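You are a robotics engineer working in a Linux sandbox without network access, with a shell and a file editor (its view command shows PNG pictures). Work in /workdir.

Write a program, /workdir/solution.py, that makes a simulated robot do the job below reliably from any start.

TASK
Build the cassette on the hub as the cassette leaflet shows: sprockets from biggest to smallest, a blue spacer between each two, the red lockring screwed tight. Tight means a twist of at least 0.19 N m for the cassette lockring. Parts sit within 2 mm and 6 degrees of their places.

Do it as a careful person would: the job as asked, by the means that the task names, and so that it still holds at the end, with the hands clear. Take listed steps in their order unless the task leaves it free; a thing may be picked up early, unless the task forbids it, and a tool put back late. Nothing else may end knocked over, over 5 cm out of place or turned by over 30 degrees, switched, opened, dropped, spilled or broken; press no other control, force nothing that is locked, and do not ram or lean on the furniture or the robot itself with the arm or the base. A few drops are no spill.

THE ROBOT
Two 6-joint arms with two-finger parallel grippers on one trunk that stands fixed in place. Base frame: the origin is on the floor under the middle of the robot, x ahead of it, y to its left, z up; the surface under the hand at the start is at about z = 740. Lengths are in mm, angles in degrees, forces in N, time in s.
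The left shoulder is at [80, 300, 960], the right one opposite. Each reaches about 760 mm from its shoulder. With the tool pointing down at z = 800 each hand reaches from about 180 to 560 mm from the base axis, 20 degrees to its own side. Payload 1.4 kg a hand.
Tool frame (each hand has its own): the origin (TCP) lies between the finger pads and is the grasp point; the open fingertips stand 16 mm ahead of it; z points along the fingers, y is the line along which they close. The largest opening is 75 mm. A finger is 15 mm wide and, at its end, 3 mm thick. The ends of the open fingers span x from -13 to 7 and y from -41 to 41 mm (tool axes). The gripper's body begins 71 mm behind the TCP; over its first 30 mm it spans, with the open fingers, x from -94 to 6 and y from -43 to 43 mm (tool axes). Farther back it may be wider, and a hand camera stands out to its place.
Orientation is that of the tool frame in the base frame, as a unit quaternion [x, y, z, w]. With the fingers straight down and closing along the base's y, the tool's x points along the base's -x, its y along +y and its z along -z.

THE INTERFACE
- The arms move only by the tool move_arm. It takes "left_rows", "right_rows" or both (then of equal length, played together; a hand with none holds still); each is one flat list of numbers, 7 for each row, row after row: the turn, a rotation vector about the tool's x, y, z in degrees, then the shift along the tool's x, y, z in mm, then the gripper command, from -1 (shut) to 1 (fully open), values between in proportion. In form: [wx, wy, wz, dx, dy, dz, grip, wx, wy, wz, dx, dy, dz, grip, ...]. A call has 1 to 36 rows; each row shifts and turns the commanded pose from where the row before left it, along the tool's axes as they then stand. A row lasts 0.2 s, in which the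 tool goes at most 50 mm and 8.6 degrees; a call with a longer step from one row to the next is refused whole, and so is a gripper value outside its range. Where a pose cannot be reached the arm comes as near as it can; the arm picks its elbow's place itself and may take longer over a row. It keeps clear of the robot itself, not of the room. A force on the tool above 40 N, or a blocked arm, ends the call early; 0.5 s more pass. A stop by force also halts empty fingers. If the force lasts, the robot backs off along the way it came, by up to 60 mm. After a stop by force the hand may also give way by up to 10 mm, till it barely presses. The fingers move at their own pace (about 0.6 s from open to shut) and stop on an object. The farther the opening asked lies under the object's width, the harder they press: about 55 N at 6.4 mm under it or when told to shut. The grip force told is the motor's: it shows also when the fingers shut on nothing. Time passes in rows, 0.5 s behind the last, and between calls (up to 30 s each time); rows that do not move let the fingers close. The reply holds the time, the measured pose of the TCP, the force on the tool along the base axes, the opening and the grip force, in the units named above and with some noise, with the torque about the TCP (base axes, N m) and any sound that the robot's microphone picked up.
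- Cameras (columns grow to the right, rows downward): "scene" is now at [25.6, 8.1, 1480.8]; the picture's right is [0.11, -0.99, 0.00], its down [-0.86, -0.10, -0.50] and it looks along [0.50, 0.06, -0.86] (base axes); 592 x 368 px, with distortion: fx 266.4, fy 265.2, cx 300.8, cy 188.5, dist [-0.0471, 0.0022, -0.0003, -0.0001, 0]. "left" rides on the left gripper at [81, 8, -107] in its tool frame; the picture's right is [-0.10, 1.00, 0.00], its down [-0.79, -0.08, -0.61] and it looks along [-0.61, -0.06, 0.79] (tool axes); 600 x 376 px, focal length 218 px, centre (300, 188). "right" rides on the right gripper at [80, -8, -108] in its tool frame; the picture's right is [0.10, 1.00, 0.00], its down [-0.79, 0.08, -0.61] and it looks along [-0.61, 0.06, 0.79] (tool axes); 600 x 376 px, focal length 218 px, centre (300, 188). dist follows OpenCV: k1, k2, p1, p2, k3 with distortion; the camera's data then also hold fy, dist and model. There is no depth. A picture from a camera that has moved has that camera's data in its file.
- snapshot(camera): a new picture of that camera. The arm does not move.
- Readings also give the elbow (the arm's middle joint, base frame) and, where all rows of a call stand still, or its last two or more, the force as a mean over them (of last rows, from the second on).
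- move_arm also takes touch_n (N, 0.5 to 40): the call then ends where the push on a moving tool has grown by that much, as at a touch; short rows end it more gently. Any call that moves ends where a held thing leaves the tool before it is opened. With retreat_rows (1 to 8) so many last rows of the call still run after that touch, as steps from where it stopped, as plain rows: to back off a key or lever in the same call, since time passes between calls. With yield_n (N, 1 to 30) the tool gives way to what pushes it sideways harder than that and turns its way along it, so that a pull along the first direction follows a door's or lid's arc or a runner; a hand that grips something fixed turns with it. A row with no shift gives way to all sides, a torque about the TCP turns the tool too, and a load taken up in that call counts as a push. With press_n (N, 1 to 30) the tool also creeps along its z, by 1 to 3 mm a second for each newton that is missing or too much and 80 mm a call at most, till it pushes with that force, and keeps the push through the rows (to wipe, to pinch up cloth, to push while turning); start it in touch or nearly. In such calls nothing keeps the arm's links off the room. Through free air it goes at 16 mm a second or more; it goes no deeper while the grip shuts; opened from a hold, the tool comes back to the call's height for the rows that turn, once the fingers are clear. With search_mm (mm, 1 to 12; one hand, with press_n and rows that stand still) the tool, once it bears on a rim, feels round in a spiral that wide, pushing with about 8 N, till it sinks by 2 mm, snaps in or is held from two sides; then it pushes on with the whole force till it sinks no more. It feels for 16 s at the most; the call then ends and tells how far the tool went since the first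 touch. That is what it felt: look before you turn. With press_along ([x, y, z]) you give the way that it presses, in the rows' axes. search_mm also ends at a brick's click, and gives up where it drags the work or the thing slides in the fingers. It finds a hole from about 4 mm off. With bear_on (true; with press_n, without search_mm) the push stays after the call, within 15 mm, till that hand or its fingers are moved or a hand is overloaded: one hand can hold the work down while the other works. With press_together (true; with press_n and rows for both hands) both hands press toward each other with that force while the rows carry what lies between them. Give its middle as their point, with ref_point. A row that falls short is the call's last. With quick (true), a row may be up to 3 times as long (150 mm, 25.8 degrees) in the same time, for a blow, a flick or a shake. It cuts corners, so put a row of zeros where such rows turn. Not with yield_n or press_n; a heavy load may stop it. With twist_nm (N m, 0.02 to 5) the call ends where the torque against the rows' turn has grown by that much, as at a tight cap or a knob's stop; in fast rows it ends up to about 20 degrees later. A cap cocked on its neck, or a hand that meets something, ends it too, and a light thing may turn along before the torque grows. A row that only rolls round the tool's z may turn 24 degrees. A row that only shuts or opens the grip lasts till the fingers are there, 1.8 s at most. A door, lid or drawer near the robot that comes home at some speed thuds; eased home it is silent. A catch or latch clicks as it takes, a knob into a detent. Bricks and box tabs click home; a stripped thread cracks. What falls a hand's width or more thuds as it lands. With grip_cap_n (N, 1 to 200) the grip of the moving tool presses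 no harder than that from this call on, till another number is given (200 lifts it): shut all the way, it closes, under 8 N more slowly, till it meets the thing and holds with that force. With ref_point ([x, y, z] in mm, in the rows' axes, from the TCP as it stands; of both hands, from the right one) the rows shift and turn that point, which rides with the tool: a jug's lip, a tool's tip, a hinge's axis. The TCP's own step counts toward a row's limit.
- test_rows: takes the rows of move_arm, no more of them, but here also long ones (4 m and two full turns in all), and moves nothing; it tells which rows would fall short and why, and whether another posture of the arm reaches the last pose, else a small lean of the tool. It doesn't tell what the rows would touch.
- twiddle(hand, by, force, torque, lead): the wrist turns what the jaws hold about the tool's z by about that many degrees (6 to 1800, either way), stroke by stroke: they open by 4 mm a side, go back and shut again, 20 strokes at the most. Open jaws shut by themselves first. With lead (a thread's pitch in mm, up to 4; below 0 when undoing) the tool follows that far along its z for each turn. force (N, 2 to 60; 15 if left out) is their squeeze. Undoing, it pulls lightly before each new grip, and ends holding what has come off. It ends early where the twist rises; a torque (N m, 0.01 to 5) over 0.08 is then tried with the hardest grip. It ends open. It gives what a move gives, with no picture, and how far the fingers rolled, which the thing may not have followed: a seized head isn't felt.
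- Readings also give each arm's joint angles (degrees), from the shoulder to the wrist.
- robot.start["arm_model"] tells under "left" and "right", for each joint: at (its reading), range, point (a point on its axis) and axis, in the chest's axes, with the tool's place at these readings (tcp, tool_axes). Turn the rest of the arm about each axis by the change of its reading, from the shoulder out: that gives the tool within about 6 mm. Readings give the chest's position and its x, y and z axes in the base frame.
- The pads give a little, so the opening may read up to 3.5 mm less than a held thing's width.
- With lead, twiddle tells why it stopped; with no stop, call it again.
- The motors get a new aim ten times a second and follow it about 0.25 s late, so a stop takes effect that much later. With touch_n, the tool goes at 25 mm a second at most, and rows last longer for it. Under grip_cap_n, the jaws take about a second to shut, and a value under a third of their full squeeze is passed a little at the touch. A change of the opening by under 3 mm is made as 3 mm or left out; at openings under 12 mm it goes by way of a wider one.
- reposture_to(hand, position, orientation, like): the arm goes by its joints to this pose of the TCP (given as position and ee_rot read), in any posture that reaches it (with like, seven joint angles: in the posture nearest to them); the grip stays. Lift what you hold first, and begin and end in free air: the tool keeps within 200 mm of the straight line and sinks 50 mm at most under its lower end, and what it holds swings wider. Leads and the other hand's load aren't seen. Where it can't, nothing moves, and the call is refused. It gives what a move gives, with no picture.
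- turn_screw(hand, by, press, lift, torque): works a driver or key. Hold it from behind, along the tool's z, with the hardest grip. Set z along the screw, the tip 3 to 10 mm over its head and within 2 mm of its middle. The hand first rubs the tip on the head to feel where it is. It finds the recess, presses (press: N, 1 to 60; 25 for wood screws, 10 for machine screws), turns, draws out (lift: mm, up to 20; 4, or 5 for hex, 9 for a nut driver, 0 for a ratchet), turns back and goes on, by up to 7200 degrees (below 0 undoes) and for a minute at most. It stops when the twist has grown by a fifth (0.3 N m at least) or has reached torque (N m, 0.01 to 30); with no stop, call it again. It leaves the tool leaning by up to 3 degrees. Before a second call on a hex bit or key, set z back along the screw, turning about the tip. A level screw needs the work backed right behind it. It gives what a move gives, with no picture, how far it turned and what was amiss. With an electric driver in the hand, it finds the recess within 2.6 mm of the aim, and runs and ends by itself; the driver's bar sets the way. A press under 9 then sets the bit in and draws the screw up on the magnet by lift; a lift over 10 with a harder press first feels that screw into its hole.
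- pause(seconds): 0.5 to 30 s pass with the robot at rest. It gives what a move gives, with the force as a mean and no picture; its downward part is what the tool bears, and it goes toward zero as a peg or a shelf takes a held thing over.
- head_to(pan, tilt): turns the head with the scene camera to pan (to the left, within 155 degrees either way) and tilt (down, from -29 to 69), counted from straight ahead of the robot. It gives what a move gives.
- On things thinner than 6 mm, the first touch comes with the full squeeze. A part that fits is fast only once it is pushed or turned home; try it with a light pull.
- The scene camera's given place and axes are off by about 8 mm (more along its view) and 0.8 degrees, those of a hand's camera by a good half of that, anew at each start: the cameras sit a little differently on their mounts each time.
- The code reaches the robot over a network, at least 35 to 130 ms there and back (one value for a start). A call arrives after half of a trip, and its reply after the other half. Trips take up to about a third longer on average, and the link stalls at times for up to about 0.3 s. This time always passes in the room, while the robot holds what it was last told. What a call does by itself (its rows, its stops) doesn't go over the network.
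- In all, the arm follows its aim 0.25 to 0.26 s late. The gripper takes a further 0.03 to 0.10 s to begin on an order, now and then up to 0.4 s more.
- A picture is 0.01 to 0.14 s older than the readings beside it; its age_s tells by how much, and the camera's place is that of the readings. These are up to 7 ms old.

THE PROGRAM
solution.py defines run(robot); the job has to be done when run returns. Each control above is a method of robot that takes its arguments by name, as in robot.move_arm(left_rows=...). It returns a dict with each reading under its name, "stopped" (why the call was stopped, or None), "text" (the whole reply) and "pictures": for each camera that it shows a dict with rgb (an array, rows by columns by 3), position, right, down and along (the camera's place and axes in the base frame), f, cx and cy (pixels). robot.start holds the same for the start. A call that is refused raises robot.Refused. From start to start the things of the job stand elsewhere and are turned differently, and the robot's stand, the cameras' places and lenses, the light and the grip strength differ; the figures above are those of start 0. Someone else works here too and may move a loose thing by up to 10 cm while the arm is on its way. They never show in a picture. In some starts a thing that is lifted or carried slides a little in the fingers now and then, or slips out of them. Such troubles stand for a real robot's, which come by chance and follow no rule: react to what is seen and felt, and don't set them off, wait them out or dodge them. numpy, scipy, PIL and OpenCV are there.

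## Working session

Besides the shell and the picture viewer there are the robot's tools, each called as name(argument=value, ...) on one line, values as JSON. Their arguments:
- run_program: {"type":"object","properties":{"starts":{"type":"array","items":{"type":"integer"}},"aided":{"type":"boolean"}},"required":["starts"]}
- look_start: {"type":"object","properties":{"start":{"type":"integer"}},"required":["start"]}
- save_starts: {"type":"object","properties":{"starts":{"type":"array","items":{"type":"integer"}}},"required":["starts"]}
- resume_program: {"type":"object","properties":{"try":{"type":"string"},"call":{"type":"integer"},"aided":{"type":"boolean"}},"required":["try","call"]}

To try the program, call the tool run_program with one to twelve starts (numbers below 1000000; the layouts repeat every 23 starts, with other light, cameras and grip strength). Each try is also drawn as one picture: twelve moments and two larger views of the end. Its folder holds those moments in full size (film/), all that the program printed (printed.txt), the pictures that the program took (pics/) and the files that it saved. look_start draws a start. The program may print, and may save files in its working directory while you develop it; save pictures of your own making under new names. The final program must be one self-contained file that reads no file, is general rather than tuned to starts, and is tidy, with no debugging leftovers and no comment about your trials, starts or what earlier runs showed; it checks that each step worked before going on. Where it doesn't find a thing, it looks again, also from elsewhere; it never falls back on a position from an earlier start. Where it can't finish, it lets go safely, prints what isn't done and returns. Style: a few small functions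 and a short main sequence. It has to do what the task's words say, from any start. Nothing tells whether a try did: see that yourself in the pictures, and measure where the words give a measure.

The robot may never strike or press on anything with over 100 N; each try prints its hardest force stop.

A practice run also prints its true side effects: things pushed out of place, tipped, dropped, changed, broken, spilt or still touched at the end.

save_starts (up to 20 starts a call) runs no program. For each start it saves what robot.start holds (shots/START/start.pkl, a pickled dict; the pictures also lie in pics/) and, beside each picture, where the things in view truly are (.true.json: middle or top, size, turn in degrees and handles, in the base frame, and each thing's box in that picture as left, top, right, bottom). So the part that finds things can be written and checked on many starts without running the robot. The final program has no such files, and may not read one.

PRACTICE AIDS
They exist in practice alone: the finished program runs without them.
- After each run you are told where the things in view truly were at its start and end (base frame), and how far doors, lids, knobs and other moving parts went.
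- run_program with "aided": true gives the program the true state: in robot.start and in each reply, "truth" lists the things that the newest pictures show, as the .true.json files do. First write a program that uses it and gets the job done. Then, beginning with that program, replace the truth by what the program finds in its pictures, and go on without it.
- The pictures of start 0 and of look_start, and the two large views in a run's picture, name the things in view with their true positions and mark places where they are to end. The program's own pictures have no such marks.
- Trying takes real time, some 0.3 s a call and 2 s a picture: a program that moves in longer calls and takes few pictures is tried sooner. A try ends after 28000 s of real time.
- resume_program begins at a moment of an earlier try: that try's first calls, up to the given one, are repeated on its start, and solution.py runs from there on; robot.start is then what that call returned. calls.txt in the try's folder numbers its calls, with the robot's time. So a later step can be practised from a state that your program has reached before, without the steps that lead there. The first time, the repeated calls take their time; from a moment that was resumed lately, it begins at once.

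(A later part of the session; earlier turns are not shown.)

```bash
cd /workdir && cat src/d_track.py src/e_arm.py src/f_bench.py
```

```text
# ---------------------------------------------------------------- keeping track of things

class Belief:
    """A Kalman filter over named blocks of numbers."""

    def __init__(self):
        self.mean, self.covariance, self.blocks = np.zeros(0), np.zeros((0, 0)), {}

    def __getitem__(self, name):
        return self.mean[self.blocks[name]]

    def forget(self, name, sigma, keep=0.):
        """Let a block go back toward zero, give or take sigma."""
        if name not in self.blocks:
            self.blocks[name] = len(self.mean) + np.arange(len(sigma))
            self.mean, self.covariance = np.pad(self.mean, (0, len(sigma))), np.pad(self.covariance, (0, len(sigma)))
        scale = np.ones(len(self.mean))
        scale[self.blocks[name]] = keep
        self.mean *= scale
        self.covariance *= np.outer(scale, scale)
        self.loosen(name, np.multiply(sigma, np.sqrt(1 - keep ** 2)))

    def loosen(self, name, sigma):
        self.covariance[self.blocks[name], self.blocks[name]] += np.square(sigma)

    def match(self, view, model, frame_of, enough):
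        """Fit a model expected at frame_of() and learn from it if enough of its edges are there."""
        frame, slopes = frame_of(), np.zeros((6, len(self.mean)))
        for i in range(len(self.mean)):
            self.mean[i] += .001
            slopes[:, i] = difference(frame, frame_of()) / .001
            self.mean[i] -= .001
        spread = slopes @ self.covariance @ slopes.T + np.diag([1e-5] * 3 + [.01] * 3)
        fit = view.fit(model, frame, spread)
        if fit.share >= enough:
            gain = self.covariance @ slopes.T @ inv(spread)
            self.mean += gain @ fit.nudge
            self.covariance -= gain @ (spread - inv(inv(spread) + fit.information)) @ gain.T
            self.covariance = (self.covariance + self.covariance.T) / 2
        return fit


# ---------------------------------------------------------------- one arm

class Trouble(Exception):
    """A step did not work."""


PLAY = np.array([.2, .08, .1, .15, .2, .2])
FRICTION = np.array([.25, .65, .35, .5, .35, .35])
STIFFNESS = np.array([1400, 1400, 1400, 175, 175, 175])


def loads(hand, joints):
    """What the error of each joint's reading may depend on: nothing, gravity, its direction, the angle."""
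    frames = chain(hand, joints)
    centres = np.array([frame[:3, 3] for frame in frames[1:6]] + [place(frames[6], np.array([-30, 0, -100]))])
    masses = np.array([0, 1, .8, .4, 0, .8])
    torque = [np.cross(Z, masses[i:] @ (centres[i:] - frames[i][:3, 3])) @ frames[i][:3, :3] @ axis for i, (axis, _) in enumerate(LINKS)]
    torque = np.divide(torque, (800, 800, 500, 150, 60, 30))
    return np.array([np.ones(6), torque, np.tanh(15 * torque), joints / 90])


class Arm:
    """Moves a hand in the board's frame, allowing for joint friction and for the errors of its readings."""

    def __init__(self, robot, hand, belief, board):
        self.robot, self.hand, self.belief = robot, hand, belief
        self.shoulder = inv(board) @ chain(hand, [])[0]
        self.command = read_tool(robot.start, hand)
        self.mount = self.given_mount = inv(self.command) @ camera_frame(robot.start["pictures"][hand])
        self.joints = joints_for(hand, self.command)
        self.lead = np.array([FRICTION, -FRICTION])
        self.weight = 0
        self.asked = self.opening = robot.start[hand + "_gripper_width"]
        belief.forget((hand, "base"), [.5, .5, 1, 15, 15, 3])
        belief.forget((hand, "joints"), np.repeat([1.5, .5, .15, .4], 6))
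        belief.forget((hand, "tip"), [.4, .4, .4, 1.5, 1.5, 2])
        belief.forget((hand, "play"), PLAY)
        self.note(self.command)

    def note(self, reading):
        joints = joints_for(self.hand, reading)
        self.belief.forget((self.hand, "play"), PLAY, .97 * np.exp(-abs(joints - self.joints) / (.5, 8, 8, 8, 2, 2)))
        self.joints, self.loads = joints, loads(self.hand, joints)

    def base(self):
        return self.shoulder @ nudge(self.belief[self.hand, "base"]) @ inv(chain(self.hand, [])[0])

    def errors(self, load):
        return (self.belief[self.hand, "joints"].reshape(4, 6) * load).sum(0) + self.belief[self.hand, "play"]

    def tool(self, joints=None):
        """Where the tool truly is, now or at these joint readings."""
        true = self.joints + self.errors(self.loads) if joints is None else joints + self.errors(loads(self.hand, joints))
        return self.base() @ chain(self.hand, true)[-1] @ nudge(self.belief[self.hand, "tip"])

    def camera(self):
        return self.tool() @ self.mount

    def solve(self, tool):
        """The joint readings at which the tool truly is there."""
        true = joints_for(self.hand, inv(self.base()) @ tool @ inv(nudge(self.belief[self.hand, "tip"])))
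        return true - self.errors(loads(self.hand, true))

    def give(self, joints, force):
        """How far the joints give under a downward force on the tool."""
        frames = chain(self.hand, joints)
        torques = [np.cross((frames[-1] - frame)[:3, 3], Z * force) @ frame[:3, :3] @ axis for frame, (axis, _) in zip(frames, LINKS)]
        return torques / STIFFNESS

    def bearing(self, tool, force):
        """The joints to ask for so that the tool, held at this pose, pushes upward with a force."""
        joints = self.solve(tool)
        return joints + self.give(joints, force)

    def slack(self, *tools):
        """How many degrees these poses stay inside the joints' ranges."""
        joints = np.array([self.solve(tool) for tool in tools])
        return np.minimum((joints - LIMITS[:, 0]) * (1, 1, .4, 1, 1, 1), LIMITS[:, 1] - joints).min()

    def send(self, aims, **options):
        rows = []
        for aim in aims:
            step = difference(self.command, aim)
            for frame in between(self.command, aim, int(max(norm(step[:3]) / 8.5, norm(step[3:]) / 49)) + 1):
                rows.append([*difference(self.command, frame), min(1, self.asked / 37.5 - 1)])
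                self.command = frame
        for first in range(0, len(rows), 36):
            self.reply = self.robot.move_arm(**{self.hand + "_rows": np.ravel(rows[first:first + 36]).tolist()}, **options)
            self.opening = self.reply[self.hand + "_gripper_width"]
            self.note(read_tool(self.reply, self.hand))
            if self.reply["stopped"] or "out of reach" in self.reply["text"]:
                self.command = read_tool(self.reply, self.hand)
                if "twist_nm" in options and "left the tool" not in self.reply["text"]:
                    return
                raise Trouble(f"the {self.hand} arm stopped: {self.reply['stopped'] or 'out of reach'}")

    def follow(self, path, free=True, **options):
        """Go through these joint readings, each joint commanded ahead by what its friction takes."""
        aims, way = [], np.zeros(6)
        for last, joints in zip([self.joints, *path], path):
            way = (way + (joints - last) / .1).clip(-1, 1)
            lead = self.lead.mean(0) + way * (self.lead[0] - self.lead[1]) / 2
            aims.append(chain(self.hand, in_range(joints + lead + self.give(joints, self.weight)))[-1])
        self.send(aims, **options)
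        if free and self.joints[2] > 35:
            self.lead += [way == 1, way == -1] * (path[-1] - self.joints).clip(-.4, .4) * .4
            self.lead = self.lead.clip([FRICTION - .5, -FRICTION - .5], [FRICTION + .5, .5 - FRICTION])

    def glide(self, tool, pace=8, **options):
        """Move the tool in a straight line, so many millimetres a row."""
        step = difference(self.tool(), tool)
        count = int(max(norm(step[3:]), 3 * norm(step[:3])) / pace) + 1
        self.follow([self.solve(frame) for frame in between(self.tool(), tool, count)], **options)

    def settle(self, tool, tolerance=1.2):
        for _ in range(4):
            if norm(difference(self.tool(), tool) * (.4, .4, .4, 1, 1, 1)) < tolerance:
                break
            self.glide(tool)
            if norm(difference(self.tool(), tool)[3:]) > 12:
                raise Trouble(f"the {self.hand} hand is held up")

    def grip(self, opening, force=100):
        self.asked = opening
        self.follow([self.joints] * 2, grip_cap_n=force)

    def snapshot(self):
        picture = self.robot.snapshot(camera=self.hand)["pictures"][self.hand]
        self.note(camera_frame(picture) @ inv(self.given_mount))
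        return picture

    def find_mount(self, pictures):
        """Place the camera on the hand by the open fingers, which stand still in all its pictures."""
        view = View(dict(pictures[0], rgb=np.mean([picture["rgb"] for picture in pictures], 0)))
        frames = [shift(0, 0, depth) @ inv(self.given_mount) for depth in range(-40, 41, 10)]
        fits = [view.fit(finger_model(self.hand), frame, np.diag([.3] * 3 + [25] * 3)) for frame in frames]
        fit, frame = max(zip(fits, frames), key=lambda pair: pair[0].share)
        self.mount = inv(frame @ nudge(fit.nudge))
        return fit.share > .45


# ---------------------------------------------------------------- the parts and the bench

class Part:
    """A sprocket, a spacer or the lockring. Its frame has z along its axis."""

    def __init__(self, name, model, radius, half, home, teeth=0):
        self.name, self.model, self.radius, self.half, self.teeth = name, model, radius, half, teeth
        self.frame, self.holder = home, None
        self.wide = teeth in SLOTS
        self.width, self.depth = (radius - 15, 8) if self.wide else (2 * radius, 5.5)
        self.opening = min(75, self.width + 16)

    def contains(self, points, margin):
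        distance = norm(points[..., :2], axis=-1)
        return (abs(points[..., 2]) < self.half + margin) & (distance < self.radius + margin) & (distance > (13 if self.half > 2 else 16) - margin)


def sprocket(teeth):
    radius = 6.35 / np.sin(np.pi / teeth) + 3.2
    if teeth in SLOTS:
        home = shift(0, SLOTS[teeth], 751.3 + radius) @ turn(Y * -90) @ turn(Z * 186.7)
    else:
        home = shift(-113.7, PEGS[teeth], 763) @ turn(Z * (7 * teeth - 90))
    return Part(f"{teeth}-tooth sprocket", sprocket_model(teeth), radius, .9, home, teeth)


def cassette():
    """The sprockets, the spacers and the lockring in the leaflet's order."""
    spacers = [Part(f"spacer {k + 1}", ring_model(21.8, 18.25, 1.275, BLUE), 21.7, 1.275, shift(x, y, 763)) for k, (x, y) in enumerate(SPACER_PEGS)]
    sprockets = [sprocket(teeth) for teeth in sorted([*SLOTS, *PEGS], reverse=True)]
    lockring = Part("lockring", ring_model(21.1, 13.8, 4.6, RED), 21.1, 4.5, shift(-113.7, 4, 760.8))
    spacers[-1].depth = sprockets[-1].depth = 3.5
    return [part for pair in zip(sprockets, spacers + [lockring]) for part in pair]


def pointing(point, heading, tilt):
    """The tool at a point, its fingers tilted from straight down toward the heading."""
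    return shift(*point) @ turn(Z * heading) @ turn(Y * (180 - tilt))


def heading_of(vector):
    return np.degrees(np.arctan2(vector[1], vector[0]))


class Bench:
    """What is known of the board, the hub, the parts and both arms."""

    def __init__(self, robot, board):
        self.belief = Belief()
        self.arms = {hand: Arm(robot, hand, self.belief, board) for hand in SIDE}
        self.waiting, self.stack, self.part = cassette(), [], None
        self.belief.forget("hub", [2, 4, 4])
        self.belief.forget("part", np.ones(6))

    def other(self, arm):
        return self.arms["left" if arm.hand == "right" else "right"]

    def hub(self, z=0):
        yaw, x, y = self.belief["hub"]
        return HUB_PLACE @ shift(x, y, z) @ turn(Z * yaw)

    def stack_top(self):
        return SEAT + sum(2 * part.half for part in self.stack)

    def pose(self):
        """The frame of the part in work."""
        part = self.part
        error = nudge(self.belief["part"])
        return part.holder.tool() @ error @ part.frame if part.holder else part.frame @ error

    def expect(self, part, frame, sigma, holder=None):
        self.part, part.holder, part.frame = part, holder, inv(holder.tool()) @ frame if holder else frame
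        self.belief.forget("part", sigma)
        for arm in self.arms.values():
            arm.weight = (part.radius ** 2 - 17 ** 2) / 2500 * (arm is holder)

    def solid(self, points, margin, arms):
        """Which points lie in the hub, the slots, the waiting parts or these arms' hands."""
        tops = SEAT + np.cumsum([2 * part.half for part in self.stack])
        outline = sorted(HUB_OUTLINE + [(top, part.radius) for top, part in zip(tops, self.stack)])
        hit = in_hub(place(inv(self.hub()), points), outline, margin)
        for y in SLOTS.values():
            hit |= (abs(points - (0, y, 760)) < np.add((10.8, 38, 8), margin)).all(-1)
        for part in self.waiting:
            if part is not self.part:
                hit |= part.contains(place(inv(part.frame), points), max(margin, .5))
        if margin > 0:
            low = points[..., 2] < 765.5 + margin
            hit[low] |= (norm(points[low][:, None, :2] - ALL_PEGS, axis=-1) < 16 + min(margin, 2)).any(-1)
        for arm in arms:
            hit |= in_hand(place(inv(arm.tool()), points), arm.opening, max(margin, 1))
        return hit

    def match(self, arm, view, model, frame_of, enough):
        """Fit those edges of a thing that nothing known hides from this hand's camera."""
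        points = place(frame_of(), model[:, :3] + np.outer(abs(model[:, 6]), Z))
        sight = arm.camera()[:3, 3] - points
        rays = points[:, None] + sight[:, None] * np.linspace(.1, .85, 130)[:, None] ** 2
        hidden = self.solid(rays, -1, self.arms.values())
        if self.part and model is not self.part.model:
            hidden |= self.part.contains(place(inv(self.pose()), rays), .5)
        return self.belief.match(view, model[~hidden.any(1)], lambda: inv(arm.camera()) @ frame_of(), enough).share >= enough

    def look(self, arm, picture=None):
        """Take a picture, and place the hand by the board and the hub in it."""
        view = View(picture or arm.snapshot())
        self.match(arm, view, BOARD, lambda: np.eye(4), .22)
        self.belief.loosen("hub", [.3, .4, .4])
        self.match(arm, view, HUB, self.hub, .3)
        return view

    def see(self, arm):
        """Look for the part in work where it is expected."""
        return self.match(arm, self.look(arm), self.part.model, self.pose, .3)

    def clear(self, arm, tool, margin, opening=None, floor=1, arms=None):
        """Whether the hand, with what it holds, has this much room at a pose."""
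        points = hand_points(arm.opening if opening is None else opening)
        if self.part and self.part.holder is arm:
            points = np.vstack([points, place(self.part.frame, self.part.model[:, :3])])
        wrist = arm.base() @ chain(arm.hand, joints_for(arm.hand, inv(arm.base()) @ tool))[3]
        points = np.vstack([place(tool, points), place(wrist, np.array(list(product((-38, 0, 38), repeat=3))))])
        if arms is None and self.part and not self.part.holder and self.part.contains(place(inv(self.pose()), points), margin).any():
            return False
        return points[:, 2].min() > BOARD_TOP + floor * margin and not self.solid(points, margin, [self.other(arm)] if arms is None else arms).any()

    def travel(self, arm, tool):
        """Go to a pose by the joints, the shoulder raised as much as the things in the way need."""
        start, goal = arm.joints, arm.solve(tool)
        for rise in range(0, 41, 5):
            time = np.linspace(0, 1, int(max(abs(goal - start) / (3, 3, 3, 5, 5, 6)) + rise / 2) + 4)[1:]
            arch = np.sin(np.pi * time)
            path = start + np.outer(time ** 2 * (3 - 2 * time), goal - start) - np.outer(arch * rise, np.eye(6)[1])
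            if all(self.clear(arm, arm.tool(joints), 2 + min(20, abs(goal - start).max()) * height ** 2) for joints, height in zip(path, arch)):
                return arm.follow(path)
        raise Trouble(f"the {arm.hand} hand has no free way")

    def facing(self, arm, point, tilt, swing=0):
        """The tool at a point, tilted away from its shoulder."""
        return pointing(point, heading_of(point - arm.shoulder[:3, 3]) + swing, tilt)

    def park(self, arm):
        self.travel(arm, self.facing(arm, place(arm.shoulder, np.array([290, -20 * SIDE[arm.hand], -20])), 15))
```

```bash
cd /workdir && cat src/g_task.py src/z_dev.py
```

```text
# ---------------------------------------------------------------- the steps

def survey(robot):
    """Find the board, and learn from a few views of it where the cameras and the hands truly are."""
    board, match = find_board(robot.start["pictures"]["scene"])
    bench = Bench(robot, board)
    for hand, arm in bench.arms.items():
        side, pictures, stations = SIDE[hand], [robot.start["pictures"][hand]], []
        for x, y, z, swing, tilt in (-200, 300, 950, 0, 15), (-170, 200, 900, -45, 15), (-160, 300, 850, 25, 25):
            bench.travel(arm, bench.facing(arm, np.array([x, MAT[1] + side * y, z]), tilt, side * swing))
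            pictures.append(arm.snapshot())
        if not arm.find_mount(pictures):
            raise Trouble(f"the {hand} camera doesn't show its fingers")
        for picture in pictures[1:]:
            arm.note(camera_frame(picture) @ inv(arm.given_mount))
            bench.look(arm, picture)
    return bench


def best(options):
    """The choice of the cheapest of (cost, choice) pairs."""
    cost, choice = min(options, key=lambda option: option[0], default=(np.inf, None))
    if cost > 1000:
        raise Trouble("no hand reaches there")
    return choice


def straddle(heading, tilt, depth):
    """The tool with its fingers on both sides of a lying part, their tips this deep under its middle."""
    grasp = pointing((0, 0, 0), heading, tilt) @ shift(-2, 0, -12)
    return shift(0, 0, -depth - place(grasp, np.array([6, 0, 16]))[2]) @ grasp


def grasps(part):
    """Ways to hold a part by its edges, as (cost, tool frame in the part's frame).

    A sprocket that is too wide for the fingers is held between its bore and its rim."""
    if part.wide:
        for angle, side, tilt, lean in product(range(0, 360, 10), (1, -1), (20, 28, 36), range(0, 21, 5)):
            inner = turn(Z * (angle - 90 * side)) @ shift(0, side * 15, 0) @ turn(X * -side * lean)
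            width = part.width * np.cos(np.radians(lean))
            yield abs(tilt - 26) / 2 + lean ** 2 / 15, inner @ straddle(0, tilt, part.depth) @ shift(-1, side * width / 2, 0)
    else:
        for angle, tilt in product(range(0, 360, 15), range(10, 46, 5)):
            yield tilt / 2, straddle(angle, tilt, part.depth)


def strain(arm, *tools):
    """A cost for how near these poses bring the arm to its limits."""
    slack = arm.slack(*tools)
    return abs(arm.solve(tools[0])) @ (.05, 0, 0, 0, .05, .1) - 1.5 * min(slack, 12) if slack > 2 else np.inf


def crowding(bench, arm, tools, opening):
    """A cost for how near these poses bring the hand to other things."""
    room = sum(all(bench.clear(arm, tool, margin, opening, 0, ()) for tool in tools) for margin in (2, 5, 10, 15))
    return 30 / (room + .01)


def placements(bench, arm, grasp, droop=np.eye(4)):
    """Ways to hold the part over the hub, its notches over the ribs, as (cost, frame on the hub's axis)."""
    for angle in range(30, 390, 40 if bench.part.teeth else 20):
        frame = droop @ turn(Z * angle)
        yield strain(arm, *[bench.hub(z) @ frame @ grasp for z in (ABOVE_HUB, THREAD_TOP if bench.part.wide else bench.stack_top())]), frame


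def approach(bench, grasp):
    """The poses on the way to a grasp of the part."""
    pose, depth = bench.pose(), bench.part.depth
    return shift(0, 0, 15) @ pose @ shift(0, 0, 3.5 * depth) @ grasp, pose @ shift(0, 0, depth + 5) @ grasp, pose @ grasp


def ways_to_take(bench):
    options = []
    for arm, (cost, grasp) in product(bench.arms.values(), grasps(bench.part)):
        across = max(0, (MAT[1] - bench.pose()[1, 3]) * SIDE[arm.hand])
        tools = approach(bench, grasp)
        cost += strain(arm, *tools) + across / 20
        if cost < np.inf and bench.clear(arm, tools[-1], 2, bench.part.opening, 0, ()):
            options.append((cost, arm, grasp, tools))
    for cost, arm, grasp, tools in sorted(options, key=lambda option: option[0])[:60]:
        cost += min(cost for cost, _ in placements(bench, arm, grasp))
        yield cost + crowding(bench, arm, tools, bench.part.opening), (arm, grasp)


SLIP = np.array([2.5, 7, 2.5, 2.5, .7, 2])


def take(bench):
    part = bench.part
    arm, grasp = best(ways_to_take(bench))
    log('  plan', arm.hand, np.degrees(np.arcsin(grasp[2, :2])), arm.solve(bench.pose() @ grasp))
    bench.park(bench.other(arm))
    arm.asked = part.opening
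    bench.travel(arm, approach(bench, grasp)[0])
    for stage, tolerance in (1, 2.5), (2, 1.2), (2, 1.5):
        if not bench.see(arm):
            raise Trouble("it is not where it was")
        arm.settle(approach(bench, grasp)[stage], tolerance)
    arm.grip(0)
    if abs(arm.opening - part.width) > 6:
        raise Trouble("the fingers missed it")
    held = inv(arm.tool()) @ bench.pose()
    held[1, 3] = inv(grasp)[1, 3]
    bench.expect(part, arm.tool() @ held, SLIP + (0, 0, 4 * part.wide, 0, 0, 0), arm)
    arm.glide(shift(0, 0, 32) @ arm.tool(), 4, free=False)
    see_held(bench, arm)


def see_held(bench, watcher):
    view = bench.look(watcher)
    for _ in range(3):
        if bench.match(watcher, view, bench.part.model, bench.pose, .35):
            return
        bench.belief.loosen("part", 1.5 * SLIP)
    raise Trouble("it is not in the fingers")


def on_hub(bench):
    return (inv(bench.hub()) @ bench.pose())[:3, 3]


def pinches(bench, arm):
    """Ways to pinch a wide sprocket over the hub by its faces, as (cost, (its droop, the tool's frame))."""
    for heading, angle in product(range(60, 121, 3), (1, 2, 3, 4)):
        side = turn(Z * heading * SIDE[arm.hand])
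        droop = turn(side[:3, 1] * -angle)
        tool = droop @ side @ shift(max(bench.part.radius + 3, 44), 0, 0) @ turn(Y * -90) @ turn(Z * 90 * SIDE[arm.hand])
        tools = [bench.hub(z) @ tool @ shift(0, 0, -back) for z in (ABOVE_HUB, bench.stack_top()) for back in (0, 30)]
        yield angle ** 2 / 2 + strain(arm, *tools), (droop, tool)


def hand_over(bench):
    """Pass a wide sprocket to the other hand, which leaves its bore free. Gives its frame on the hub's axis."""
    part, giver = bench.part, bench.part.holder
    taker, grasp = bench.other(giver), inv(bench.pose()) @ giver.tool()
    droop, pinch = best(pinches(bench, taker))

    def nearness(frame):
        points = place(inv(frame @ grasp) @ pinch, hand_points(24))
        return 100 / (sum(not in_hand(points, giver.opening, margin).any() for margin in range(10, 40, 5)) + .01)

    frame = best((cost + nearness(frame), frame) for cost, frame in placements(bench, giver, grasp, droop))
    bench.travel(giver, bench.hub(ABOVE_HUB) @ frame @ grasp)
    see_held(bench, giver)
    at = lambda back: bench.pose() @ inv(frame) @ pinch @ shift(0, 0, -back)
    log('  plan', giver.joints, taker.solve(at(0)), 'near', nearness(frame))
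    taker.asked = 24
    bench.travel(taker, at(45))
    for back, tolerance in (20, 2.5), (0, 1.5):
        bench.look(taker)
        taker.settle(at(back), tolerance)
    see_held(bench, giver)
    bench.look(taker)
    taker.grip(0)
    if not .5 < taker.opening < 4:
        raise Trouble("the other hand missed it")
    see_held(bench, giver)
    bench.expect(part, bench.pose(), [3, 3, 3, 2, 2, 2], taker)
    giver.grip(part.opening)
    giver.glide(shift(0, 0, 30) @ giver.tool(), free=False)
    watch(bench, giver)
    return frame


def watch(bench, arm):
    poses = (bench.facing(arm, bench.hub(960)[:3, 3], tilt, SIDE[arm.hand] * -20) @ shift(40, 0, -15) for tilt in range(10, 60, 5))
    bench.travel(arm, next(pose for pose in poses if arm.slack(pose) > 3))


def thread_on(bench, watcher, frame, rest, seat):
    """Lower the held part past the height where it would rest on the hub, feeling round for the way in."""
    part, arm = bench.part, bench.part.holder
    at = lambda z, twist=0: bench.hub(z) @ turn(Z * twist) @ frame @ inv(bench.pose()) @ arm.tool()
    see_held(bench, watcher)
    arm.settle(at(max(THREAD_TOP + 6, rest + 6)), 1.5)
    see_held(bench, watcher)
    for attempt in range(7):
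        arm.settle(at(rest + 4), 1)
        if attempt:
            see_held(bench, watcher)
            arm.settle(at(rest + 3), 1)
        path = [arm.solve(at(z)) for z in np.linspace(rest + 2, rest - 3, 4)]
        for t in np.linspace(0, 1, 22 if attempt else 14):
            size = (4.5 if attempt else 2.5) * np.sin(np.pi * t ** 1.5)
            tool = shift(*polar(size, (1080 if attempt else 720) * t)) @ at(rest - 3, size * np.sin(9 * t))
            path.append(arm.bearing(tool, -1.5 * t ** 3))
        arm.follow(path, free=False)
        bench.belief.loosen("part", SLIP / 3)
        see_held(bench, watcher)
        if on_hub(bench)[2] < max(rest - 2.5, (rest + seat) / 2):
            log('   force', arm.reply[arm.hand + '_gripper_force'], 'attempts', attempt + 1)
            return
    raise Trouble("it doesn't go onto the hub")


def carry(bench):
    """Bring the held part over the hub. Gives its frame on the hub's axis."""
    arm = bench.part.holder
    grasp = inv(bench.pose()) @ arm.tool()
    frame = best(placements(bench, arm, grasp))
    bench.travel(arm, bench.hub(ABOVE_HUB) @ frame @ grasp)
    return frame


def put_on(bench, frame):
    part, arm = bench.part, bench.part.holder
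    watcher = bench.other(arm) if part.wide else arm
    seat = bench.stack_top() + part.half
    thread_on(bench, watcher, frame, SPLINE_TOP + part.half, seat + (0 if part.teeth else 2.5))
    down = shift(0, 0, seat + (5.5 if bench.stack else 3) - arm.tool()[2, 3] if part.wide else min(0, seat + 5 - on_hub(bench)[2])) @ arm.tool()
    for push in range(4):
        if arm.tool()[2, 3] > down[2, 3] + 1.5:
            arm.follow([arm.bearing(tool, -.5 * push) for tool in between(arm.tool(), down, 3 if push else 7)], free=False)
            log('   down', (arm.tool() - down)[:3, 3])
    bench.expect(part, bench.hub(seat) @ turn(Z * heading_of(frame[:3, 0])), [3, 3, 3, .5, .5, 4])
    arm.glide(arm.tool(), free=False)
    arm.grip(min(75, arm.opening + (4 if part.wide else 12)))
    if part.wide:
        arm.glide(arm.tool() @ shift(0, 0, -42), 5, free=False)
    arm.glide(shift(0, 0, 20 if part.wide else 925 - arm.tool()[2, 3]) @ arm.tool(), free=False)
    if not (bench.see(watcher) and abs(on_hub(bench)[2] - seat) < 1.5):
        raise Trouble("it has not slid down to its place")
    log('   SEATED %.2f' % (on_hub(bench)[2] - seat))
    bench.waiting.remove(part)
    bench.stack.append(part)
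    if part.wide:
        bench.park(watcher)


def screw_on(bench, frame):
    part, arm = bench.part, bench.part.holder
    thread_on(bench, arm, frame, THREAD_TOP + part.half, THREAD_TOP)
    z, twists = on_hub(bench)[2], [.1]
    ahead = heading_of(bench.hub()[:3, 3] - arm.shoulder[:3, 3])
    angle_now = lambda: (heading_of(arm.tool()[:3, 2]) - ahead + 180) % 360 - 180
    at = lambda angle, lift=0: shift(*bench.hub()[:2, 3], z + lift) @ straddle(ahead + angle, 22, min(5, z - SPLINE_TOP - 1.2))
    for stroke in range(22):
        arm.glide(arm.tool(), free=False)
        arm.grip(54)
        bench.expect(part, bench.hub(z), [1, 1, 1, .3, .3, 1.5])
        angles = [angle for angle in range(80, -81, -8) if arm.slack(at(angle, 3)) > 2]
        arm.follow([arm.solve(at(angle, 3)) for angle in np.linspace(angle_now(), angles[0], len(angles))])
        bench.see(arm)
        z, angle = on_hub(bench)[2], angles[0]
        arm.settle(at(angle))
        arm.grip(0, 40)
        while angle > angles[-1]:
            start, angle = angle, max(angles[-1], angle - (4 if twists[-1] > np.median(twists) + .08 else 24))
            arm.follow([arm.bearing(at(a), -.5) for a in np.arange(angle, start, 6)[::-1]], free=False)
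            twists.append(arm.reply[arm.hand + "_ft_torque"][2])
            log('   turn', angle, 'now %.1f' % angle_now(), (arm.tool() - at(angle))[:3, 3], arm.reply[arm.hand + '_ft_torque'], arm.reply[arm.hand + '_contact_force'], arm.opening)
            if min(twists[-2:]) > np.median(twists) + .3:
                arm.glide(arm.tool(), free=False)
                arm.grip(54)
                arm.glide(at(angle_now(), 25))
                bench.see(arm)
                return
    raise Trouble("it doesn't get tight")


def step(bench):
    part = bench.waiting[0]
    bench.expect(part, part.frame, [2, 2, 4, .5, 2, 1] if part.wide else [.5, .5, 3, 2, 2, .3])
    take(bench)
    frame = hand_over(bench) if part.wide else carry(bench)
    (screw_on if part.name == "lockring" else put_on)(bench, frame)


def main(bench):
    for _ in range(len(bench.waiting)):
        step(bench)
    for arm in bench.arms.values():
        bench.park(arm)


def run(robot):
    main(survey(robot))


_STATE=None
import pickle,time as _time,traceback
np.set_printoptions(precision=1,suppress=True,linewidth=200)
_L=open('log.txt','w');_S=dict(n=0,t=0,calls=0,items=[],t0=_time.time())
def log(*a): print(f"[{_S['calls']}|{_S['t']:.0f}]",*[' '.join(str(x).split()) for x in a],file=_L,flush=True)
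def _wrap(obj,name,fn):
    old=obj[name] if isinstance(obj,dict) else getattr(obj,name);new=lambda *a,**k:fn(old,*a,**k)
    obj.__setitem__(name,new) if isinstance(obj,dict) else setattr(obj,name,new)
def _bm(old,self,view,model,frame_of,enough):
    f0=frame_of();fit=old(self,view,model,frame_of,enough);_S['fit']=fit;_S['items'].append((view.n,np.float32(model),f0,f0@nudge(fit.nudge),fit.share,fit.share>=enough));return fit
_wrap(Belief,'match',_bm)
def _vi(old,self,p): old(self,p);self.n=p.get('n',-1)
_wrap(View,'__init__',_vi)
def _m(old,self,arm,view,model,frame_of,enough):
    t0=arm.tool();ok=old(self,arm,view,model,frame_of,enough);f=_S['fit'];w='%.2f'%f.share+('' if ok else ' FAIL')
    if model is BOARD: _S['line']=[f'pic{view.n}',arm.hand[0],'board',w,(arm.tool()-t0)[:3,3]]
    elif model is HUB: log(*_S['line'],'hub',w,self.belief['hub'])
    else:
        p=inv(self.hub())@self.pose();near=norm(p[:2,3])<30;p=p if near else self.pose()
        log('   part',w,'nudge',f.nudge,'ONHUB' if near else 'at',p[:3,3],'tilt',np.degrees(p[:2,2]),'phase %.1f'%((heading_of(p[:3,0])-10)%40-20),*(['inhand',(inv(self.part.holder.tool())@self.pose())[:3,3],self.belief['part'][:3]] if self.part.holder else []))
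    return ok
_wrap(Bench,'match',_m)
def _st(old,self,tool,*a,**k):
    c=_S['calls'];r=old(self,tool,*a,**k)
    if _S['calls']>c: log('  settle',self.hand[0],_S['calls']-c,(self.tool()-tool)[:3,3])
    return r
_wrap(Arm,'settle',_st)
def _gr(old,self,*a,**k): r=old(self,*a,**k);log('  grip',a,'->',self.opening,self.reply[self.hand+'_gripper_force'],'q',self.joints.round());return r
_wrap(Arm,'grip',_gr)
_TRACE=[]
def _se(old,self,aims,**k):
    try: return old(self,aims,**k)
    finally:
        r=self.reply;h=self.hand
        _TRACE.append(dict(call=_S['calls'],t=_S['t'],hand=h,cmd=joints_for(h,aims[-1]),q=self.joints.copy(),raw=r[h+'_joint angles'],f=r[h+'_contact_force'],m=r[h+'_ft_torque'],w=r[h+'_gripper_width'],g=r[h+'_gripper_force'],tool=self.tool(),rows=len(aims),opt=k,text=r['text']))
_wrap(Arm,'send',_se)
class _Robot:
    def __init__(s,r): s.r=r;s.start=r.start;s.Refused=r.Refused
    def __getattr__(s,name):
        def call(**k):
            r=getattr(s.r,name)(**k);_S['calls']+=1;_S['t']=r.get('time',_S['t'])
            if r.get('truth'): _S['truth']=r['truth']
            for p in r.get('pictures',{}).values(): p['n']=_S['calls'];cv2.imwrite(f"p{p['n']:04d}.png",p['rgb'][:,:,::-1])
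            odd=[l for l in r['text'].split('\n') if not l.startswith(('time','left_','right_','chest','head pan','left joints allow','right joints allow'))]
            if name!='snapshot' and(odd or r['stopped']): log('  !!',name,odd)
            return r
        return call
def _save(bench):
    rb=[a.robot for a in bench.arms.values()]
    for a in bench.arms.values(): a.robot=None;a.reply=dict(getattr(a,'reply',{}))
    r0=getattr(bench,'robot',None);bench.robot=None
    class P(pickle.Pickler):
        def persistent_id(s,o): return o.__name__ if isinstance(o,type) and globals().get(o.__name__) is o and o.__module__==Bench.__module__ else None
    P(open(f"state{_S['calls']}.pkl",'wb')).dump(bench);bench.robot=r0
    for a,r in zip(bench.arms.values(),rb): a.robot=r
def _load(robot):
    import base64,io,zlib
    class U(pickle.Unpickler):
        def persistent_load(s,n): return globals()[n]
    b=U(io.BytesIO(zlib.decompress(base64.b64decode(_STATE)))).load();b.robot=robot;_S['calls']=_CALL
    for a in b.arms.values(): a.robot=robot
    for h,(c,q,w) in _SYNC.items(): a=b.arms[h];a.command=chain(h,c)[-1];a.note(chain(h,q)[-1]);a.opening=w
    return b
def _step(name):
    def f(old,bench,*a,**k): log('==',name,bench.waiting[0].name);bench.args=a;_save(bench);return old(bench,*a,**k)
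    if name in globals(): _wrap(globals(),name,f)
for _n in('step','hand_over','put_on','screw_on'): _step(_n)
_run=run
def _start(robot): return next((s for s,p in _STARTS.items() if norm(np.subtract(p,robot.start['right_position']+robot.start['left_position']))<1),None)
def _run(robot):
    mode=_MODES.get(_start(robot));b=survey(robot)
    if mode=='stand': b.waiting=[p for p in b.waiting if p.teeth in SLOTS]
    if mode=='ring': b.waiting=b.waiting[::-1];step(b);return
    main(b)
def run(robot):
    try: _run(_Robot(robot)) if not _STATE else _RESUME(_load(_Robot(robot)))
    except Exception as e: log('EXC',[(f.name,f.lineno) for f in traceback.extract_tb(e.__traceback__)[-5:]],repr(e))
    finally: log('END real',round(_time.time()-_S['t0']),'cpu',round(_time.process_time()));pickle.dump(_S['items'],open('fits.pkl','wb'));pickle.dump(_TRACE,open('trace.pkl','wb'))
_STARTS={0: [295.2, -413.5, 992.7, 338.8, 296.4, 995.5], 1: [289.6, -422.0, 991.5, 272.9, 191.8, 1027.7], 2: [264.5, -458.9, 1023.7, 289.8, 162.3, 995.4], 3: [296.4, -410.5, 992.5, 300.6, 259.0, 1016.5], 4: [282.0, -433.9, 990.9, 274.9, 191.0, 1032.9], 5: [289.7, -424.4, 1018.9, 283.3, 174.3, 994.7], 6: [272.6, -450.0, 992.9, 298.5, 152.2, 994.6], 7: [268.2, -459.9, 993.4, 259.3, 93.3, 1028.6], 8: [293.9, -412.8, 992.9, 320.0, 225.0, 994.3], 9: [296.7, -410.8, 990.9, 281.1, 177.6, 995.2], 10: [282.8, -435.2, 992.1, 289.9, 162.9, 995.1], 11: [298.4, -402.3, 992.4, 328.6, 255.5, 995.8], 12: [289.0, -426.9, 992.6, 289.7, 169.1, 995.4], 13: [304.0, -386.3, 993.0, 309.0, 245.5, 995.3], 14: [288.9, -427.1, 993.0, 291.2, 161.3, 995.1], 15: [297.4, -407.5, 1013.0, 281.6, 177.2, 995.3], 16: [303.2, -391.6, 993.2, 295.9, 260.7, 995.1]}
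_MODES={}
```

View /workdir/start0/pics/000_scene.png

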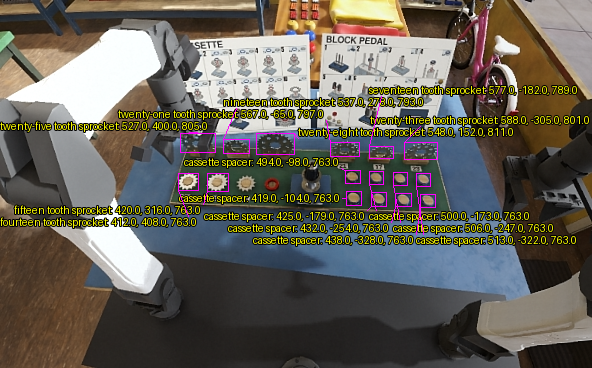

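```bash
cd /workdir && cat ed.py lg.sh res.py plan.py tr.py ov.py; ls runs | tail -12; ls runs/020_start2 | head -30
```

```text
def sub(f,*pairs):
    s=open(f).read()
    for a,b in zip(pairs[::2],pairs[1::2]):
        assert a in s,a
        s=s.replace(a,b)
    open(f,'w').write(s)
def cut(f,a,b,new):
    s=open(f).read();i=s.index(a);j=s.index(b,i+1) if b else len(s);open(f,'w').write(s[:i]+new+s[j:])
# lg.sh RUN START [from] [to]
sed -n "/${3:-.}/,/${4:-END}/p" runs/$1_start$2/log.txt | grep -v 'board 0.[3-9][0-9] \[' | sed 's/nudge \[[^]]*\] //' | cut -c1-220
# res.py RUNDIR CALL 'expr using b' [extra.py] : build solution.py for resume_program
import sys,zlib,base64,os,glob,pickle,re
d,c=sys.argv[1],int(sys.argv[2]);n=max(k for k in(int(re.findall(r'state(\d+)',f)[0]) for f in glob.glob(d+'/state*.pkl')) if k<=c)
T={e['hand']:(e['cmd'].tolist(),e['q'].tolist(),e['w']) for e in pickle.load(open(d+'/trace.pkl','rb')) if n<e['call']<=c}
os.system('sh mk.sh');s=base64.b64encode(zlib.compress(open(f'{d}/state{n}.pkl','rb').read()))
open('solution.py','a').write(f'\n_STATE={s!r}\n_CALL={c}\n_SYNC={T}\n_RESUME=lambda b:{sys.argv[3]}\n'+''.join(open(f).read() for f in sys.argv[4:]))
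from dev import *
log=lambda *a:None
def fake(s):
    r=type('R',(),{})();r.start=pickle.load(open(f'shots/{s}/start.pkl','rb'));x,y,a=LAY[s]
    b=Bench(r,shift(x,y,0)@turn(Z*a))
    for arm in b.arms.values(): arm.note(chain(arm.hand,[SIDE[arm.hand]*20,0,90,70,0,0])[-1])
    return b
if __name__=='__main__':
  for s in (2,7,13):
    b=fake(s);out=[];t=time.time()
    while len(b.stack)<11:
        p=b.waiting[0];b.expect(p,p.frame,np.ones(6))
        if p.teeth:
            try:
                arm,rim,roll=best(pinches(b))[1];lean,tool=pinch_pose(arm,rim,roll);g=inv(b.pose())@rim@turn(Y*lean)@inv(rim)@tool;c,f=best(placements(b,arm,g,True))
                sl=arm.slack(*[b.hub()@shift(0,0,z)@f@g for z in(918,b.stack_top()+8)])
                out.append(f"{p.teeth}{arm.hand[0]} ln{lean:4.1f} sl{np.degrees(np.arctan2(-rim[1,2],rim[2,2])):3.0f} dr{np.degrees(np.arccos(f[2,2].clip(-1,1))):.0f} k{sl:2.0f}")
            except Trouble: out.append(f'{p.teeth} NONE')
        b.stack.append(b.waiting.pop(0))
    print(s,' | '.join(out),round(time.time()-t))
# tr.py RUNDIR from to : per-move trace
from dev import *
T=pickle.load(open(sys.argv[1]+'/trace.pkl','rb'));a,b=(int(x) for x in sys.argv[2:4])
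s=lambda x,p=1:' '.join(f'{v:.{p}f}' for v in x)
last={}
for e in T:
    h=e['hand'];q0=last.get(h,e['q']);last[h]=e['q']
    if a<=e['call']<=b: print(e['call'],h[0],e['rows'],'q',s(e['q'],0),'| dq',s(e['q']-q0,2),'| cmd-q',s(e['cmd']-e['q'],2),'| tcp',s(e['tool'][:3,3]),*(['f',s(e['f']),'m',e['m'],'w',e['w'],e['g']] if len(sys.argv)>4 else []))
# ov.py RUNDIR SCALE HALF n n n ... : overlays; HALF=0 whole picture, else crop round the last fitted thing
from dev import *
d=sys.argv[1];s=int(sys.argv[2]);half=int(sys.argv[3]);I=pickle.load(open(d+'/fits.pkl','rb'));ims=[]
for a in sys.argv[4:]:
    n=int(a.rstrip('r'));v=View(dict(rgb=cv2.imread(f'{d}/p{n:04d}.png')[:,:,::-1],f=217.6,cx=300,cy=188));it=[(np.float64(i[1]),i[3]) for i in I if i[0]==n and len(i[1])];box=None
    if half: c=v.pixel(place(it[-1][1],it[-1][0][:,:3].mean(0)));x,y=int(np.clip(c.real,0,600)),int(np.clip(c.imag,0,376));box=(x-half,y-half*3//4,x+half,y+half*3//4)
    im=show(v,[] if a[-1]=='r' else it,s,box);cv2.putText(im,a,(4,16),0,.6,(255,255,255),2);ims.append(im)
sheet(ims,max(1,min(len(ims),1400//ims[0].shape[1])))
017_start4
017_start7
018_start0
018_start4
018_start7
019_start0
019_start7
020_start0
020_start13
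020_start2
020_start7
021_start13
calls.txt
film
film.png
fits.pkl
log.txt
p0002.png
p0004.png
p0006.png
p0008.png
p0010.png
p0012.png
p0015.png
p0018.png
p0021.png
p0025.png
p0027.png
p0029.png
p0031.png
p0036.png
p0037.png
p0039.png
p0043.png
p0046.png
p0051.png
p0057.png
p0061.png
p0063.png
p0065.png
p0068.png
p0070.png
```

```bash
cd /workdir && cut -c1-170 runs/020_start2/log.txt | sed -n 1,110p
```

```text
[6|11] pic2 l board 0.64 [-15.1 12. 2.8] hub 0.40 [-0. 0.7 -1.3]
[6|11] pic4 l board 0.36 [ 2.2 4.6 -0.8] hub 0.43 [ 0.1 0.8 -0.9]
[6|11] pic6 l board 0.69 [-1.3 -1.6 0.3] hub 0.00 FAIL [ 0.2 0.8 -1. ]
[12|23] pic8 r board 0.68 [-19.7 11.4 5.7] hub 0.53 [0.1 1.1 0. ]
[12|23] pic10 r board 0.53 [-2.3 -0.1 -0.3] hub 0.57 [0.2 0.6 1.3]
[12|23] pic12 r board 0.74 [-4.8 3.3 1.5] hub 0.00 FAIL [0.2 0.6 1.4]
[12|23] == step 28-tooth sprocket
[12|23] plan left [-27.9 -5. ] [-31.5 55.7 98.7 -54.4 -1.2 97.7]
[15|38] pic15 l board 0.38 [-1. 2.5 -4. ] hub 0.00 FAIL [0.2 0.6 1.4]
[15|38] part 0.60 nudge [-0. -0.4 0.1 1.3 0. -0.1] at [ -0.1 0.1 810.5] tilt [-57.3 -0. ] phase -3.9
[17|40] settle l 2 [-1.1 0.3 2. ]
[18|40] pic18 l board 0.34 [-0.8 -2.1 -0.1] hub 0.00 FAIL [0.2 0.6 1.4]
[18|40] part 0.63 nudge [ 0. -0. 0. 0.3 0.1 -0.1] at [ 0. 0.1 810.4] tilt [-57.3 -0. ] phase -4.6
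[20|42] settle l 2 [-0.5 -0.8 -0.6]
[21|42] pic21 l board 0.30 [ 0.2 1.4 -1.3] hub 0.00 FAIL [0.2 0.6 1.4]
[21|42] part 0.64 nudge [-0. -0.1 0. 0.1 0.1 -0.1] at [ 0.1 0. 810.3] tilt [-57.3 -0. ] phase -4.7
[22|44] settle l 1 [-0.3 0.2 -0.8]
[23|45] grip (0,) -> 45.0 58.4 q [-32. 55. 98. -54. -0. 98.]
[25|47] pic25 l board 0.18 FAIL [0. 0. 0.] hub 0.00 FAIL [0.2 0.6 1.4]
[25|47] part 0.67 nudge [ 0.8 -0.1 3.2 0.9 1.8 0.1] at [ 0.7 0.3 839.2] tilt [-57.3 0.3] phase -2.4 inhand [ -1.4 -37.5 13. ] [-1.6 -1.1 -2.7]
[25|47] == hand_over 28-tooth sprocket
[27|55] pic27 l board 0.42 [0.7 2.5 0.1] hub 0.50 [1. 1.1 0. ]
[27|55] part 0.50 nudge [ 0.1 0. -0. -0.2 -0.3 -0. ] ONHUB [ 1.1 5.6 925.5] tilt [-0.5 2.1] phase -1.2 inhand [ -1.2 -37.4 12.8] [-1.6 -1.1 -2.6]
[27|55] plan [-37.5 40.4 49.1 61.4 -2.1 -11. ] [ 1.5 42.4 108.9 -53.1 72.2 85.8] near 16.638935108153078
[29|62] pic29 r board 0.66 [0.2 2.5 0.9] hub 0.45 [0.2 0.5 0.3]
[30|63] settle r 1 [-0.7 -1.3 -1.7]
[31|63] pic31 r board 0.66 [ 0.2 -1.1 0.4] hub 0.39 [0.1 0.5 0.2]
[35|68] settle r 4 [-0.5 0.9 -0.6]
[36|68] pic36 l board 0.43 [ 0.1 0.1 -0.1] hub 0.49 [0.4 0.9 0.1]
[36|68] part 0.49 nudge [ 0. 0. -0. -0.1 -0.2 -0.1] ONHUB [ 0.8 5.6 925.5] tilt [-0.7 2. ] phase -0.6 inhand [ -1.1 -37.4 12.8] [-1.6 -1.1 -2.5]
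[37|68] pic37 r board 0.62 [-0.7 1.1 0.4] hub 0.41 [-0. 0.5 0.1]
[38|69] grip (0,) -> 1.6 57.6 q [ 2. 41. 109. -50. 73. 84.]
[39|69] pic39 l board 0.43 [0.1 0.2 0.1] hub 0.51 [0.3 0.8 0. ]
[39|69] part 0.45 nudge [ 0. -0. -0. -0.1 -0.2 -0. ] ONHUB [ 0.6 5.7 925.7] tilt [-0.7 2.2] phase -0.5 inhand [ -1. -37.4 12.7] [-1.6 -1.2 -2.5]
[40|71] grip (np.float64(60.91441711691622),) -> 60.8 0.0 q [-37. 40. 50. 61. -2. -11.]
[42|74] == put_on 28-tooth sprocket
[43|74] pic43 l board 0.58 [ 1.3 1.5 -0.5] hub 0.48 [0.2 0.2 0.6]
[43|74] part 0.56 nudge [-0. -0.6 -0.5 0. 0.3 -0.6] ONHUB [ 1.6 5. 925.2] tilt [-0.7 2.8] phase -1.0 inhand [-2. 0.4 60.7] [ 0.6 -0.5 -0.1]
[45|77] settle r 2 [ 0. 0.7 -0.1]
[46|77] pic46 l board 0.58 [0.1 0.2 0. ] hub 0.56 [0.2 0.1 1. ]
[46|77] part 0.56 nudge [ 0.1 0.1 0.1 0. -0.6 0.5] ONHUB [ -0.6 0.4 901.1] tilt [0.3 1.9] phase 0.2 inhand [-1.7 0.4 60.8] [ 0.6 -0.5 -0.1]
[49|80] settle r 3 [0.8 0.2 0.3]
[51|84] pic51 l board 0.63 [0. 0.1 0. ] hub 0.46 [0.1 0. 1.1]
[51|84] part 0.66 nudge [-0.1 0.1 -0.1 -0.3 -0. 0.2] ONHUB [ -0.6 0.6 880. ] tilt [1.3 2.2] phase -0.2 inhand [-1.7 0.5 60.9] [ 0.5 -0.6 0. ]
[51|84] force 58.1 attempts 1
[52|87] down [-0.3 -0.1 -0.3]
[54|89] grip (5.6,) -> 5.3 0.4 q [ 1. 57. 105. -61. 73. 85.]
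[57|92] pic57 l board 0.57 [0. 0.1 0.1] hub 0.59 [-0. 0. 1.2]
[57|92] part 0.62 nudge [ 0.2 -0.4 -0.8 -0.5 -0.5 -0.2] ONHUB [ -0.4 0.4 850.1] tilt [-0.2 0.4] phase -0.7
[57|92] SEATED -0.21
[58|98] == step spacer 1
[58|98] plan right [-15. 0.] [16.4 35.7 94.3 40.9 -5.3 23.3]
[61|108] pic61 r board 0.67 [ 0.1 -0.7 0.4] hub 0.54 [-0.1 0.5 0.9]
[61|108] part 0.52 nudge [ 0.1 0.3 0. 0.5 0.1 -0.1] at [-150.5 -243.9 762.9] tilt [ 0.3 -0.1] phase 10.0
[62|110] settle r 1 [-1.5 -0.3 -1.3]
[63|110] pic63 r board 0.65 [-0.1 -0.4 0. ] hub 0.47 [0. 0.6 0.7]
[63|110] part 0.52 nudge [-0. -0. 0. 0.1 0. -0.1] at [-150.4 -243.9 762.8] tilt [ 0.3 -0.1] phase 10.0
[64|111] settle r 1 [ 0.3 -0.2 -0.2]
[65|111] pic65 r board 0.65 [-0.1 0.4 0.1] hub 0.42 [0. 0.6 0.8]
[65|111] part 0.60 nudge [ 0. -0.1 -0. -0. -0.1 -0. ] at [-150.4 -243.9 762.8] tilt [ 0.2 -0.1] phase 10.0
[66|113] grip (0,) -> 41.5 57.9 q [16. 36. 93. 42. -5. 23.]
[68|116] pic68 r board 0.65 [-0.4 0.1 -0. ] hub 0.55 [0. 0.7 0.7]
[68|116] part 0.58 nudge [ 0.6 -0.5 0.1 0.6 0.8 0.3] at [-152.5 -243.8 792. ] tilt [ 0.2 -0.5] phase 10.2 inhand [ 1.6 0.8 10.6] [-0.6 -0.5 0.1]
[69|122] == put_on spacer 1
[70|122] pic70 r board 0.67 [ 0.4 -1.4 -0.5] hub 0.49 [0.1 0.4 0. ]
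[70|122] part 0.66 nudge [-0.5 -0. 0. 0.5 -0.1 -0.5] ONHUB [ 2.1 -0.6 923.5] tilt [-1. -0.2] phase -0.1 inhand [ 1.3 0.8 11.2] [-0.2 -0.5 -0.1]
[71|123] settle r 1 [0.7 0.4 0.6]
[72|123] pic72 r board 0.68 [ 0. 0.1 -0.1] hub 0.56 [ 0. 0.3 -0.1]
[72|123] part 0.63 nudge [-0.1 -0. -0. 0.1 -0. -0.2] ONHUB [ 0.7 0.2 900.8] tilt [-0.2 -0.1] phase 0.1 inhand [ 1.2 0.8 11.3] [-0. -0.6 -0. ]
[73|125] settle r 1 [ 0.1 -0.7 0.2]
[75|129] pic75 r board 0.67 [-0.7 1.2 0.3] hub 0.58 [-0.1 0.3 -0.2]
[75|129] part 0.43 nudge [ 0.4 -0.2 0. 0.1 0. 0. ] ONHUB [ 0.5 0.8 878.4] tilt [-0. -0.3] phase 0.6 inhand [ 1.1 0.8 11.3] [-0.4 -0.8 0.1]
[75|129] force 58.2 attempts 1
[76|131] down [0.2 0.4 1.1]
[78|133] grip (53.5,) -> 53.6 0.0 q [30. 45. 53. 72. -1. 7.]
[80|135] pic80 r board 0.63 [-0.1 0.2 -0.1] hub 0.57 [-0.1 0.3 -0.2]
[80|135] part 0.49 nudge [-1.1 -0.9 0. 0.7 0.4 -1. ] ONHUB [ 0.4 0.6 851.4] tilt [-1.3 0.6] phase 0.0
[80|135] SEATED -1.04
[80|135] == step 25-tooth sprocket
[80|135] plan left [-27.9 -5. ] [ 3.8 54.2 106.3 -58.3 -35.7 105.4]
[83|150] pic83 l board 0.26 [-0.3 -1.5 0.5] hub 0.09 FAIL [-0.1 0.2 -0.2]
[83|150] part 0.60 nudge [-0. -0.4 0.1 1.3 -0.1 -0.2] at [ 0.1 248. 804.2] tilt [-57.3 0. ] phase -3.3
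[84|152] settle l 1 [0.8 0.7 1.9]
[85|152] pic85 l board 0.26 [-0.2 1.4 0.1] hub 0.00 FAIL [-0.1 0.2 -0.2]
[85|152] part 0.58 nudge [ 0. -0.1 0. 0.4 0.2 -0.2] at [ 0.1 247.9 804.1] tilt [-57.3 0. ] phase -3.0
[87|154] settle l 2 [-0.3 0.4 -0.9]
[88|154] pic88 l board 0.27 [-0.1 0.7 -0.3] hub 0.02 FAIL [-0.1 0.2 -0.2]
[88|154] part 0.60 nudge [-0. -0. 0. 0.1 0.1 0. ] at [ 0.1 247.8 804. ] tilt [-57.3 0. ] phase -3.0
[91|157] settle l 3 [ 0.1 -0.5 0.1]
[92|159] grip (0,) -> 36.9 57.2 q [ 4. 54. 106. -58. -36. 106.]
[94|161] pic94 l board 0.24 [-0.3 1.3 -1.2] hub 0.00 FAIL [-0.1 0.2 -0.2]
[94|161] part 0.63 nudge [ 0.2 -0.2 4.3 0.3 0.3 -0.3] at [ 0.9 249.2 835.4] tilt [-57.3 0.1] phase -1.4 inhand [ -1.6 -34.4 13. ] [-1.8 -0.7 -3.9]
[94|161] == hand_over 25-tooth sprocket
[96|169] pic96 l board 0.42 [1.1 1.8 0.3] hub 0.41 [-0.3 -0.3 -1.5]
[96|169] part 0.50 nudge [-0. -0. -0.1 -0.1 -0.4 0.1] ONHUB [ 0.6 1.6 924.7] tilt [-0.4 2.2] phase -0.4 inhand [ -1.4 -34.4 12.8] [-1.8 -0.6 -3.8]
[96|169] plan [-38.6 41.2 47.7 61.8 -1.7 -10.5] [ 1.4 41.1 109.6 -49.5 72. 83.5] near 16.638935108153078
[98|175] pic98 r board 0.69 [-0. 0.9 0.4] hub 0.41 [-0.2 0.5 0.1]
[99|177] settle r 1 [-1.2 0.4 -0.7]
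[100|177] pic100 r board 0.67 [ 0.2 -1.3 0.3] hub 0.42 [-0.1 0.7 0.3]
[102|179] settle r 2 [ 0.6 -0.5 1. ]
[103|179] pic103 l board 0.45 [ 0.1 -0. -0.1] hub 0.34 [-0.3 0.2 -0.9]
[103|179] part 0.51 nudge [-0. 0. -0. -0.1 -0.2 -0.1] ONHUB [ 0.3 1.6 924.7] tilt [-0.4 2.2] phase -0.5 inhand [ -1.3 -34.4 12.7] [-1.8 -0.6 -3.8]
[104|179] pic104 r board 0.65 [-0.6 0.5 0.3] hub 0.44 [-0.3 0.3 -0.2]
[105|181] grip (0,) -> 1.6 57.5 q [ 1. 41. 110. -50. 72. 83.]
[106|181] pic106 l board 0.44 [-0. -0.2 0. ] hub 0.35 [-0.4 -0. -1. ]
[106|181] part 0.43 nudge [ 0. 0. -0. -0.1 -0.2 -0.1] ONHUB [ 0.7 1.3 925.5] tilt [-0.5 2.4] phase -0.3 inhand [ -1.2 -34.4 12.7] [-1.8 -0.7 -3.8]
[107|183] grip (np.float64(54.86493394780267),) -> 54.6 0.1 q [-38. 41. 48. 62. -2. -11.]
[109|186] == put_on 25-tooth sprocket
[110|186] pic110 l board 0.58 [ 0.6 0.9 -0. ] hub 0.55 [-0.4 -0.2 -2.5]
[110|186] part 0.54 nudge [ 0.6 -0.5 -0.1 -0.6 -0.3 -0.1] ONHUB [ 0.6 3.3 925.3] tilt [-1. 2.8] phase -0.6 inhand [-0.4 0.7 57.1] [ 0.4 -0.1 -0.7]
```

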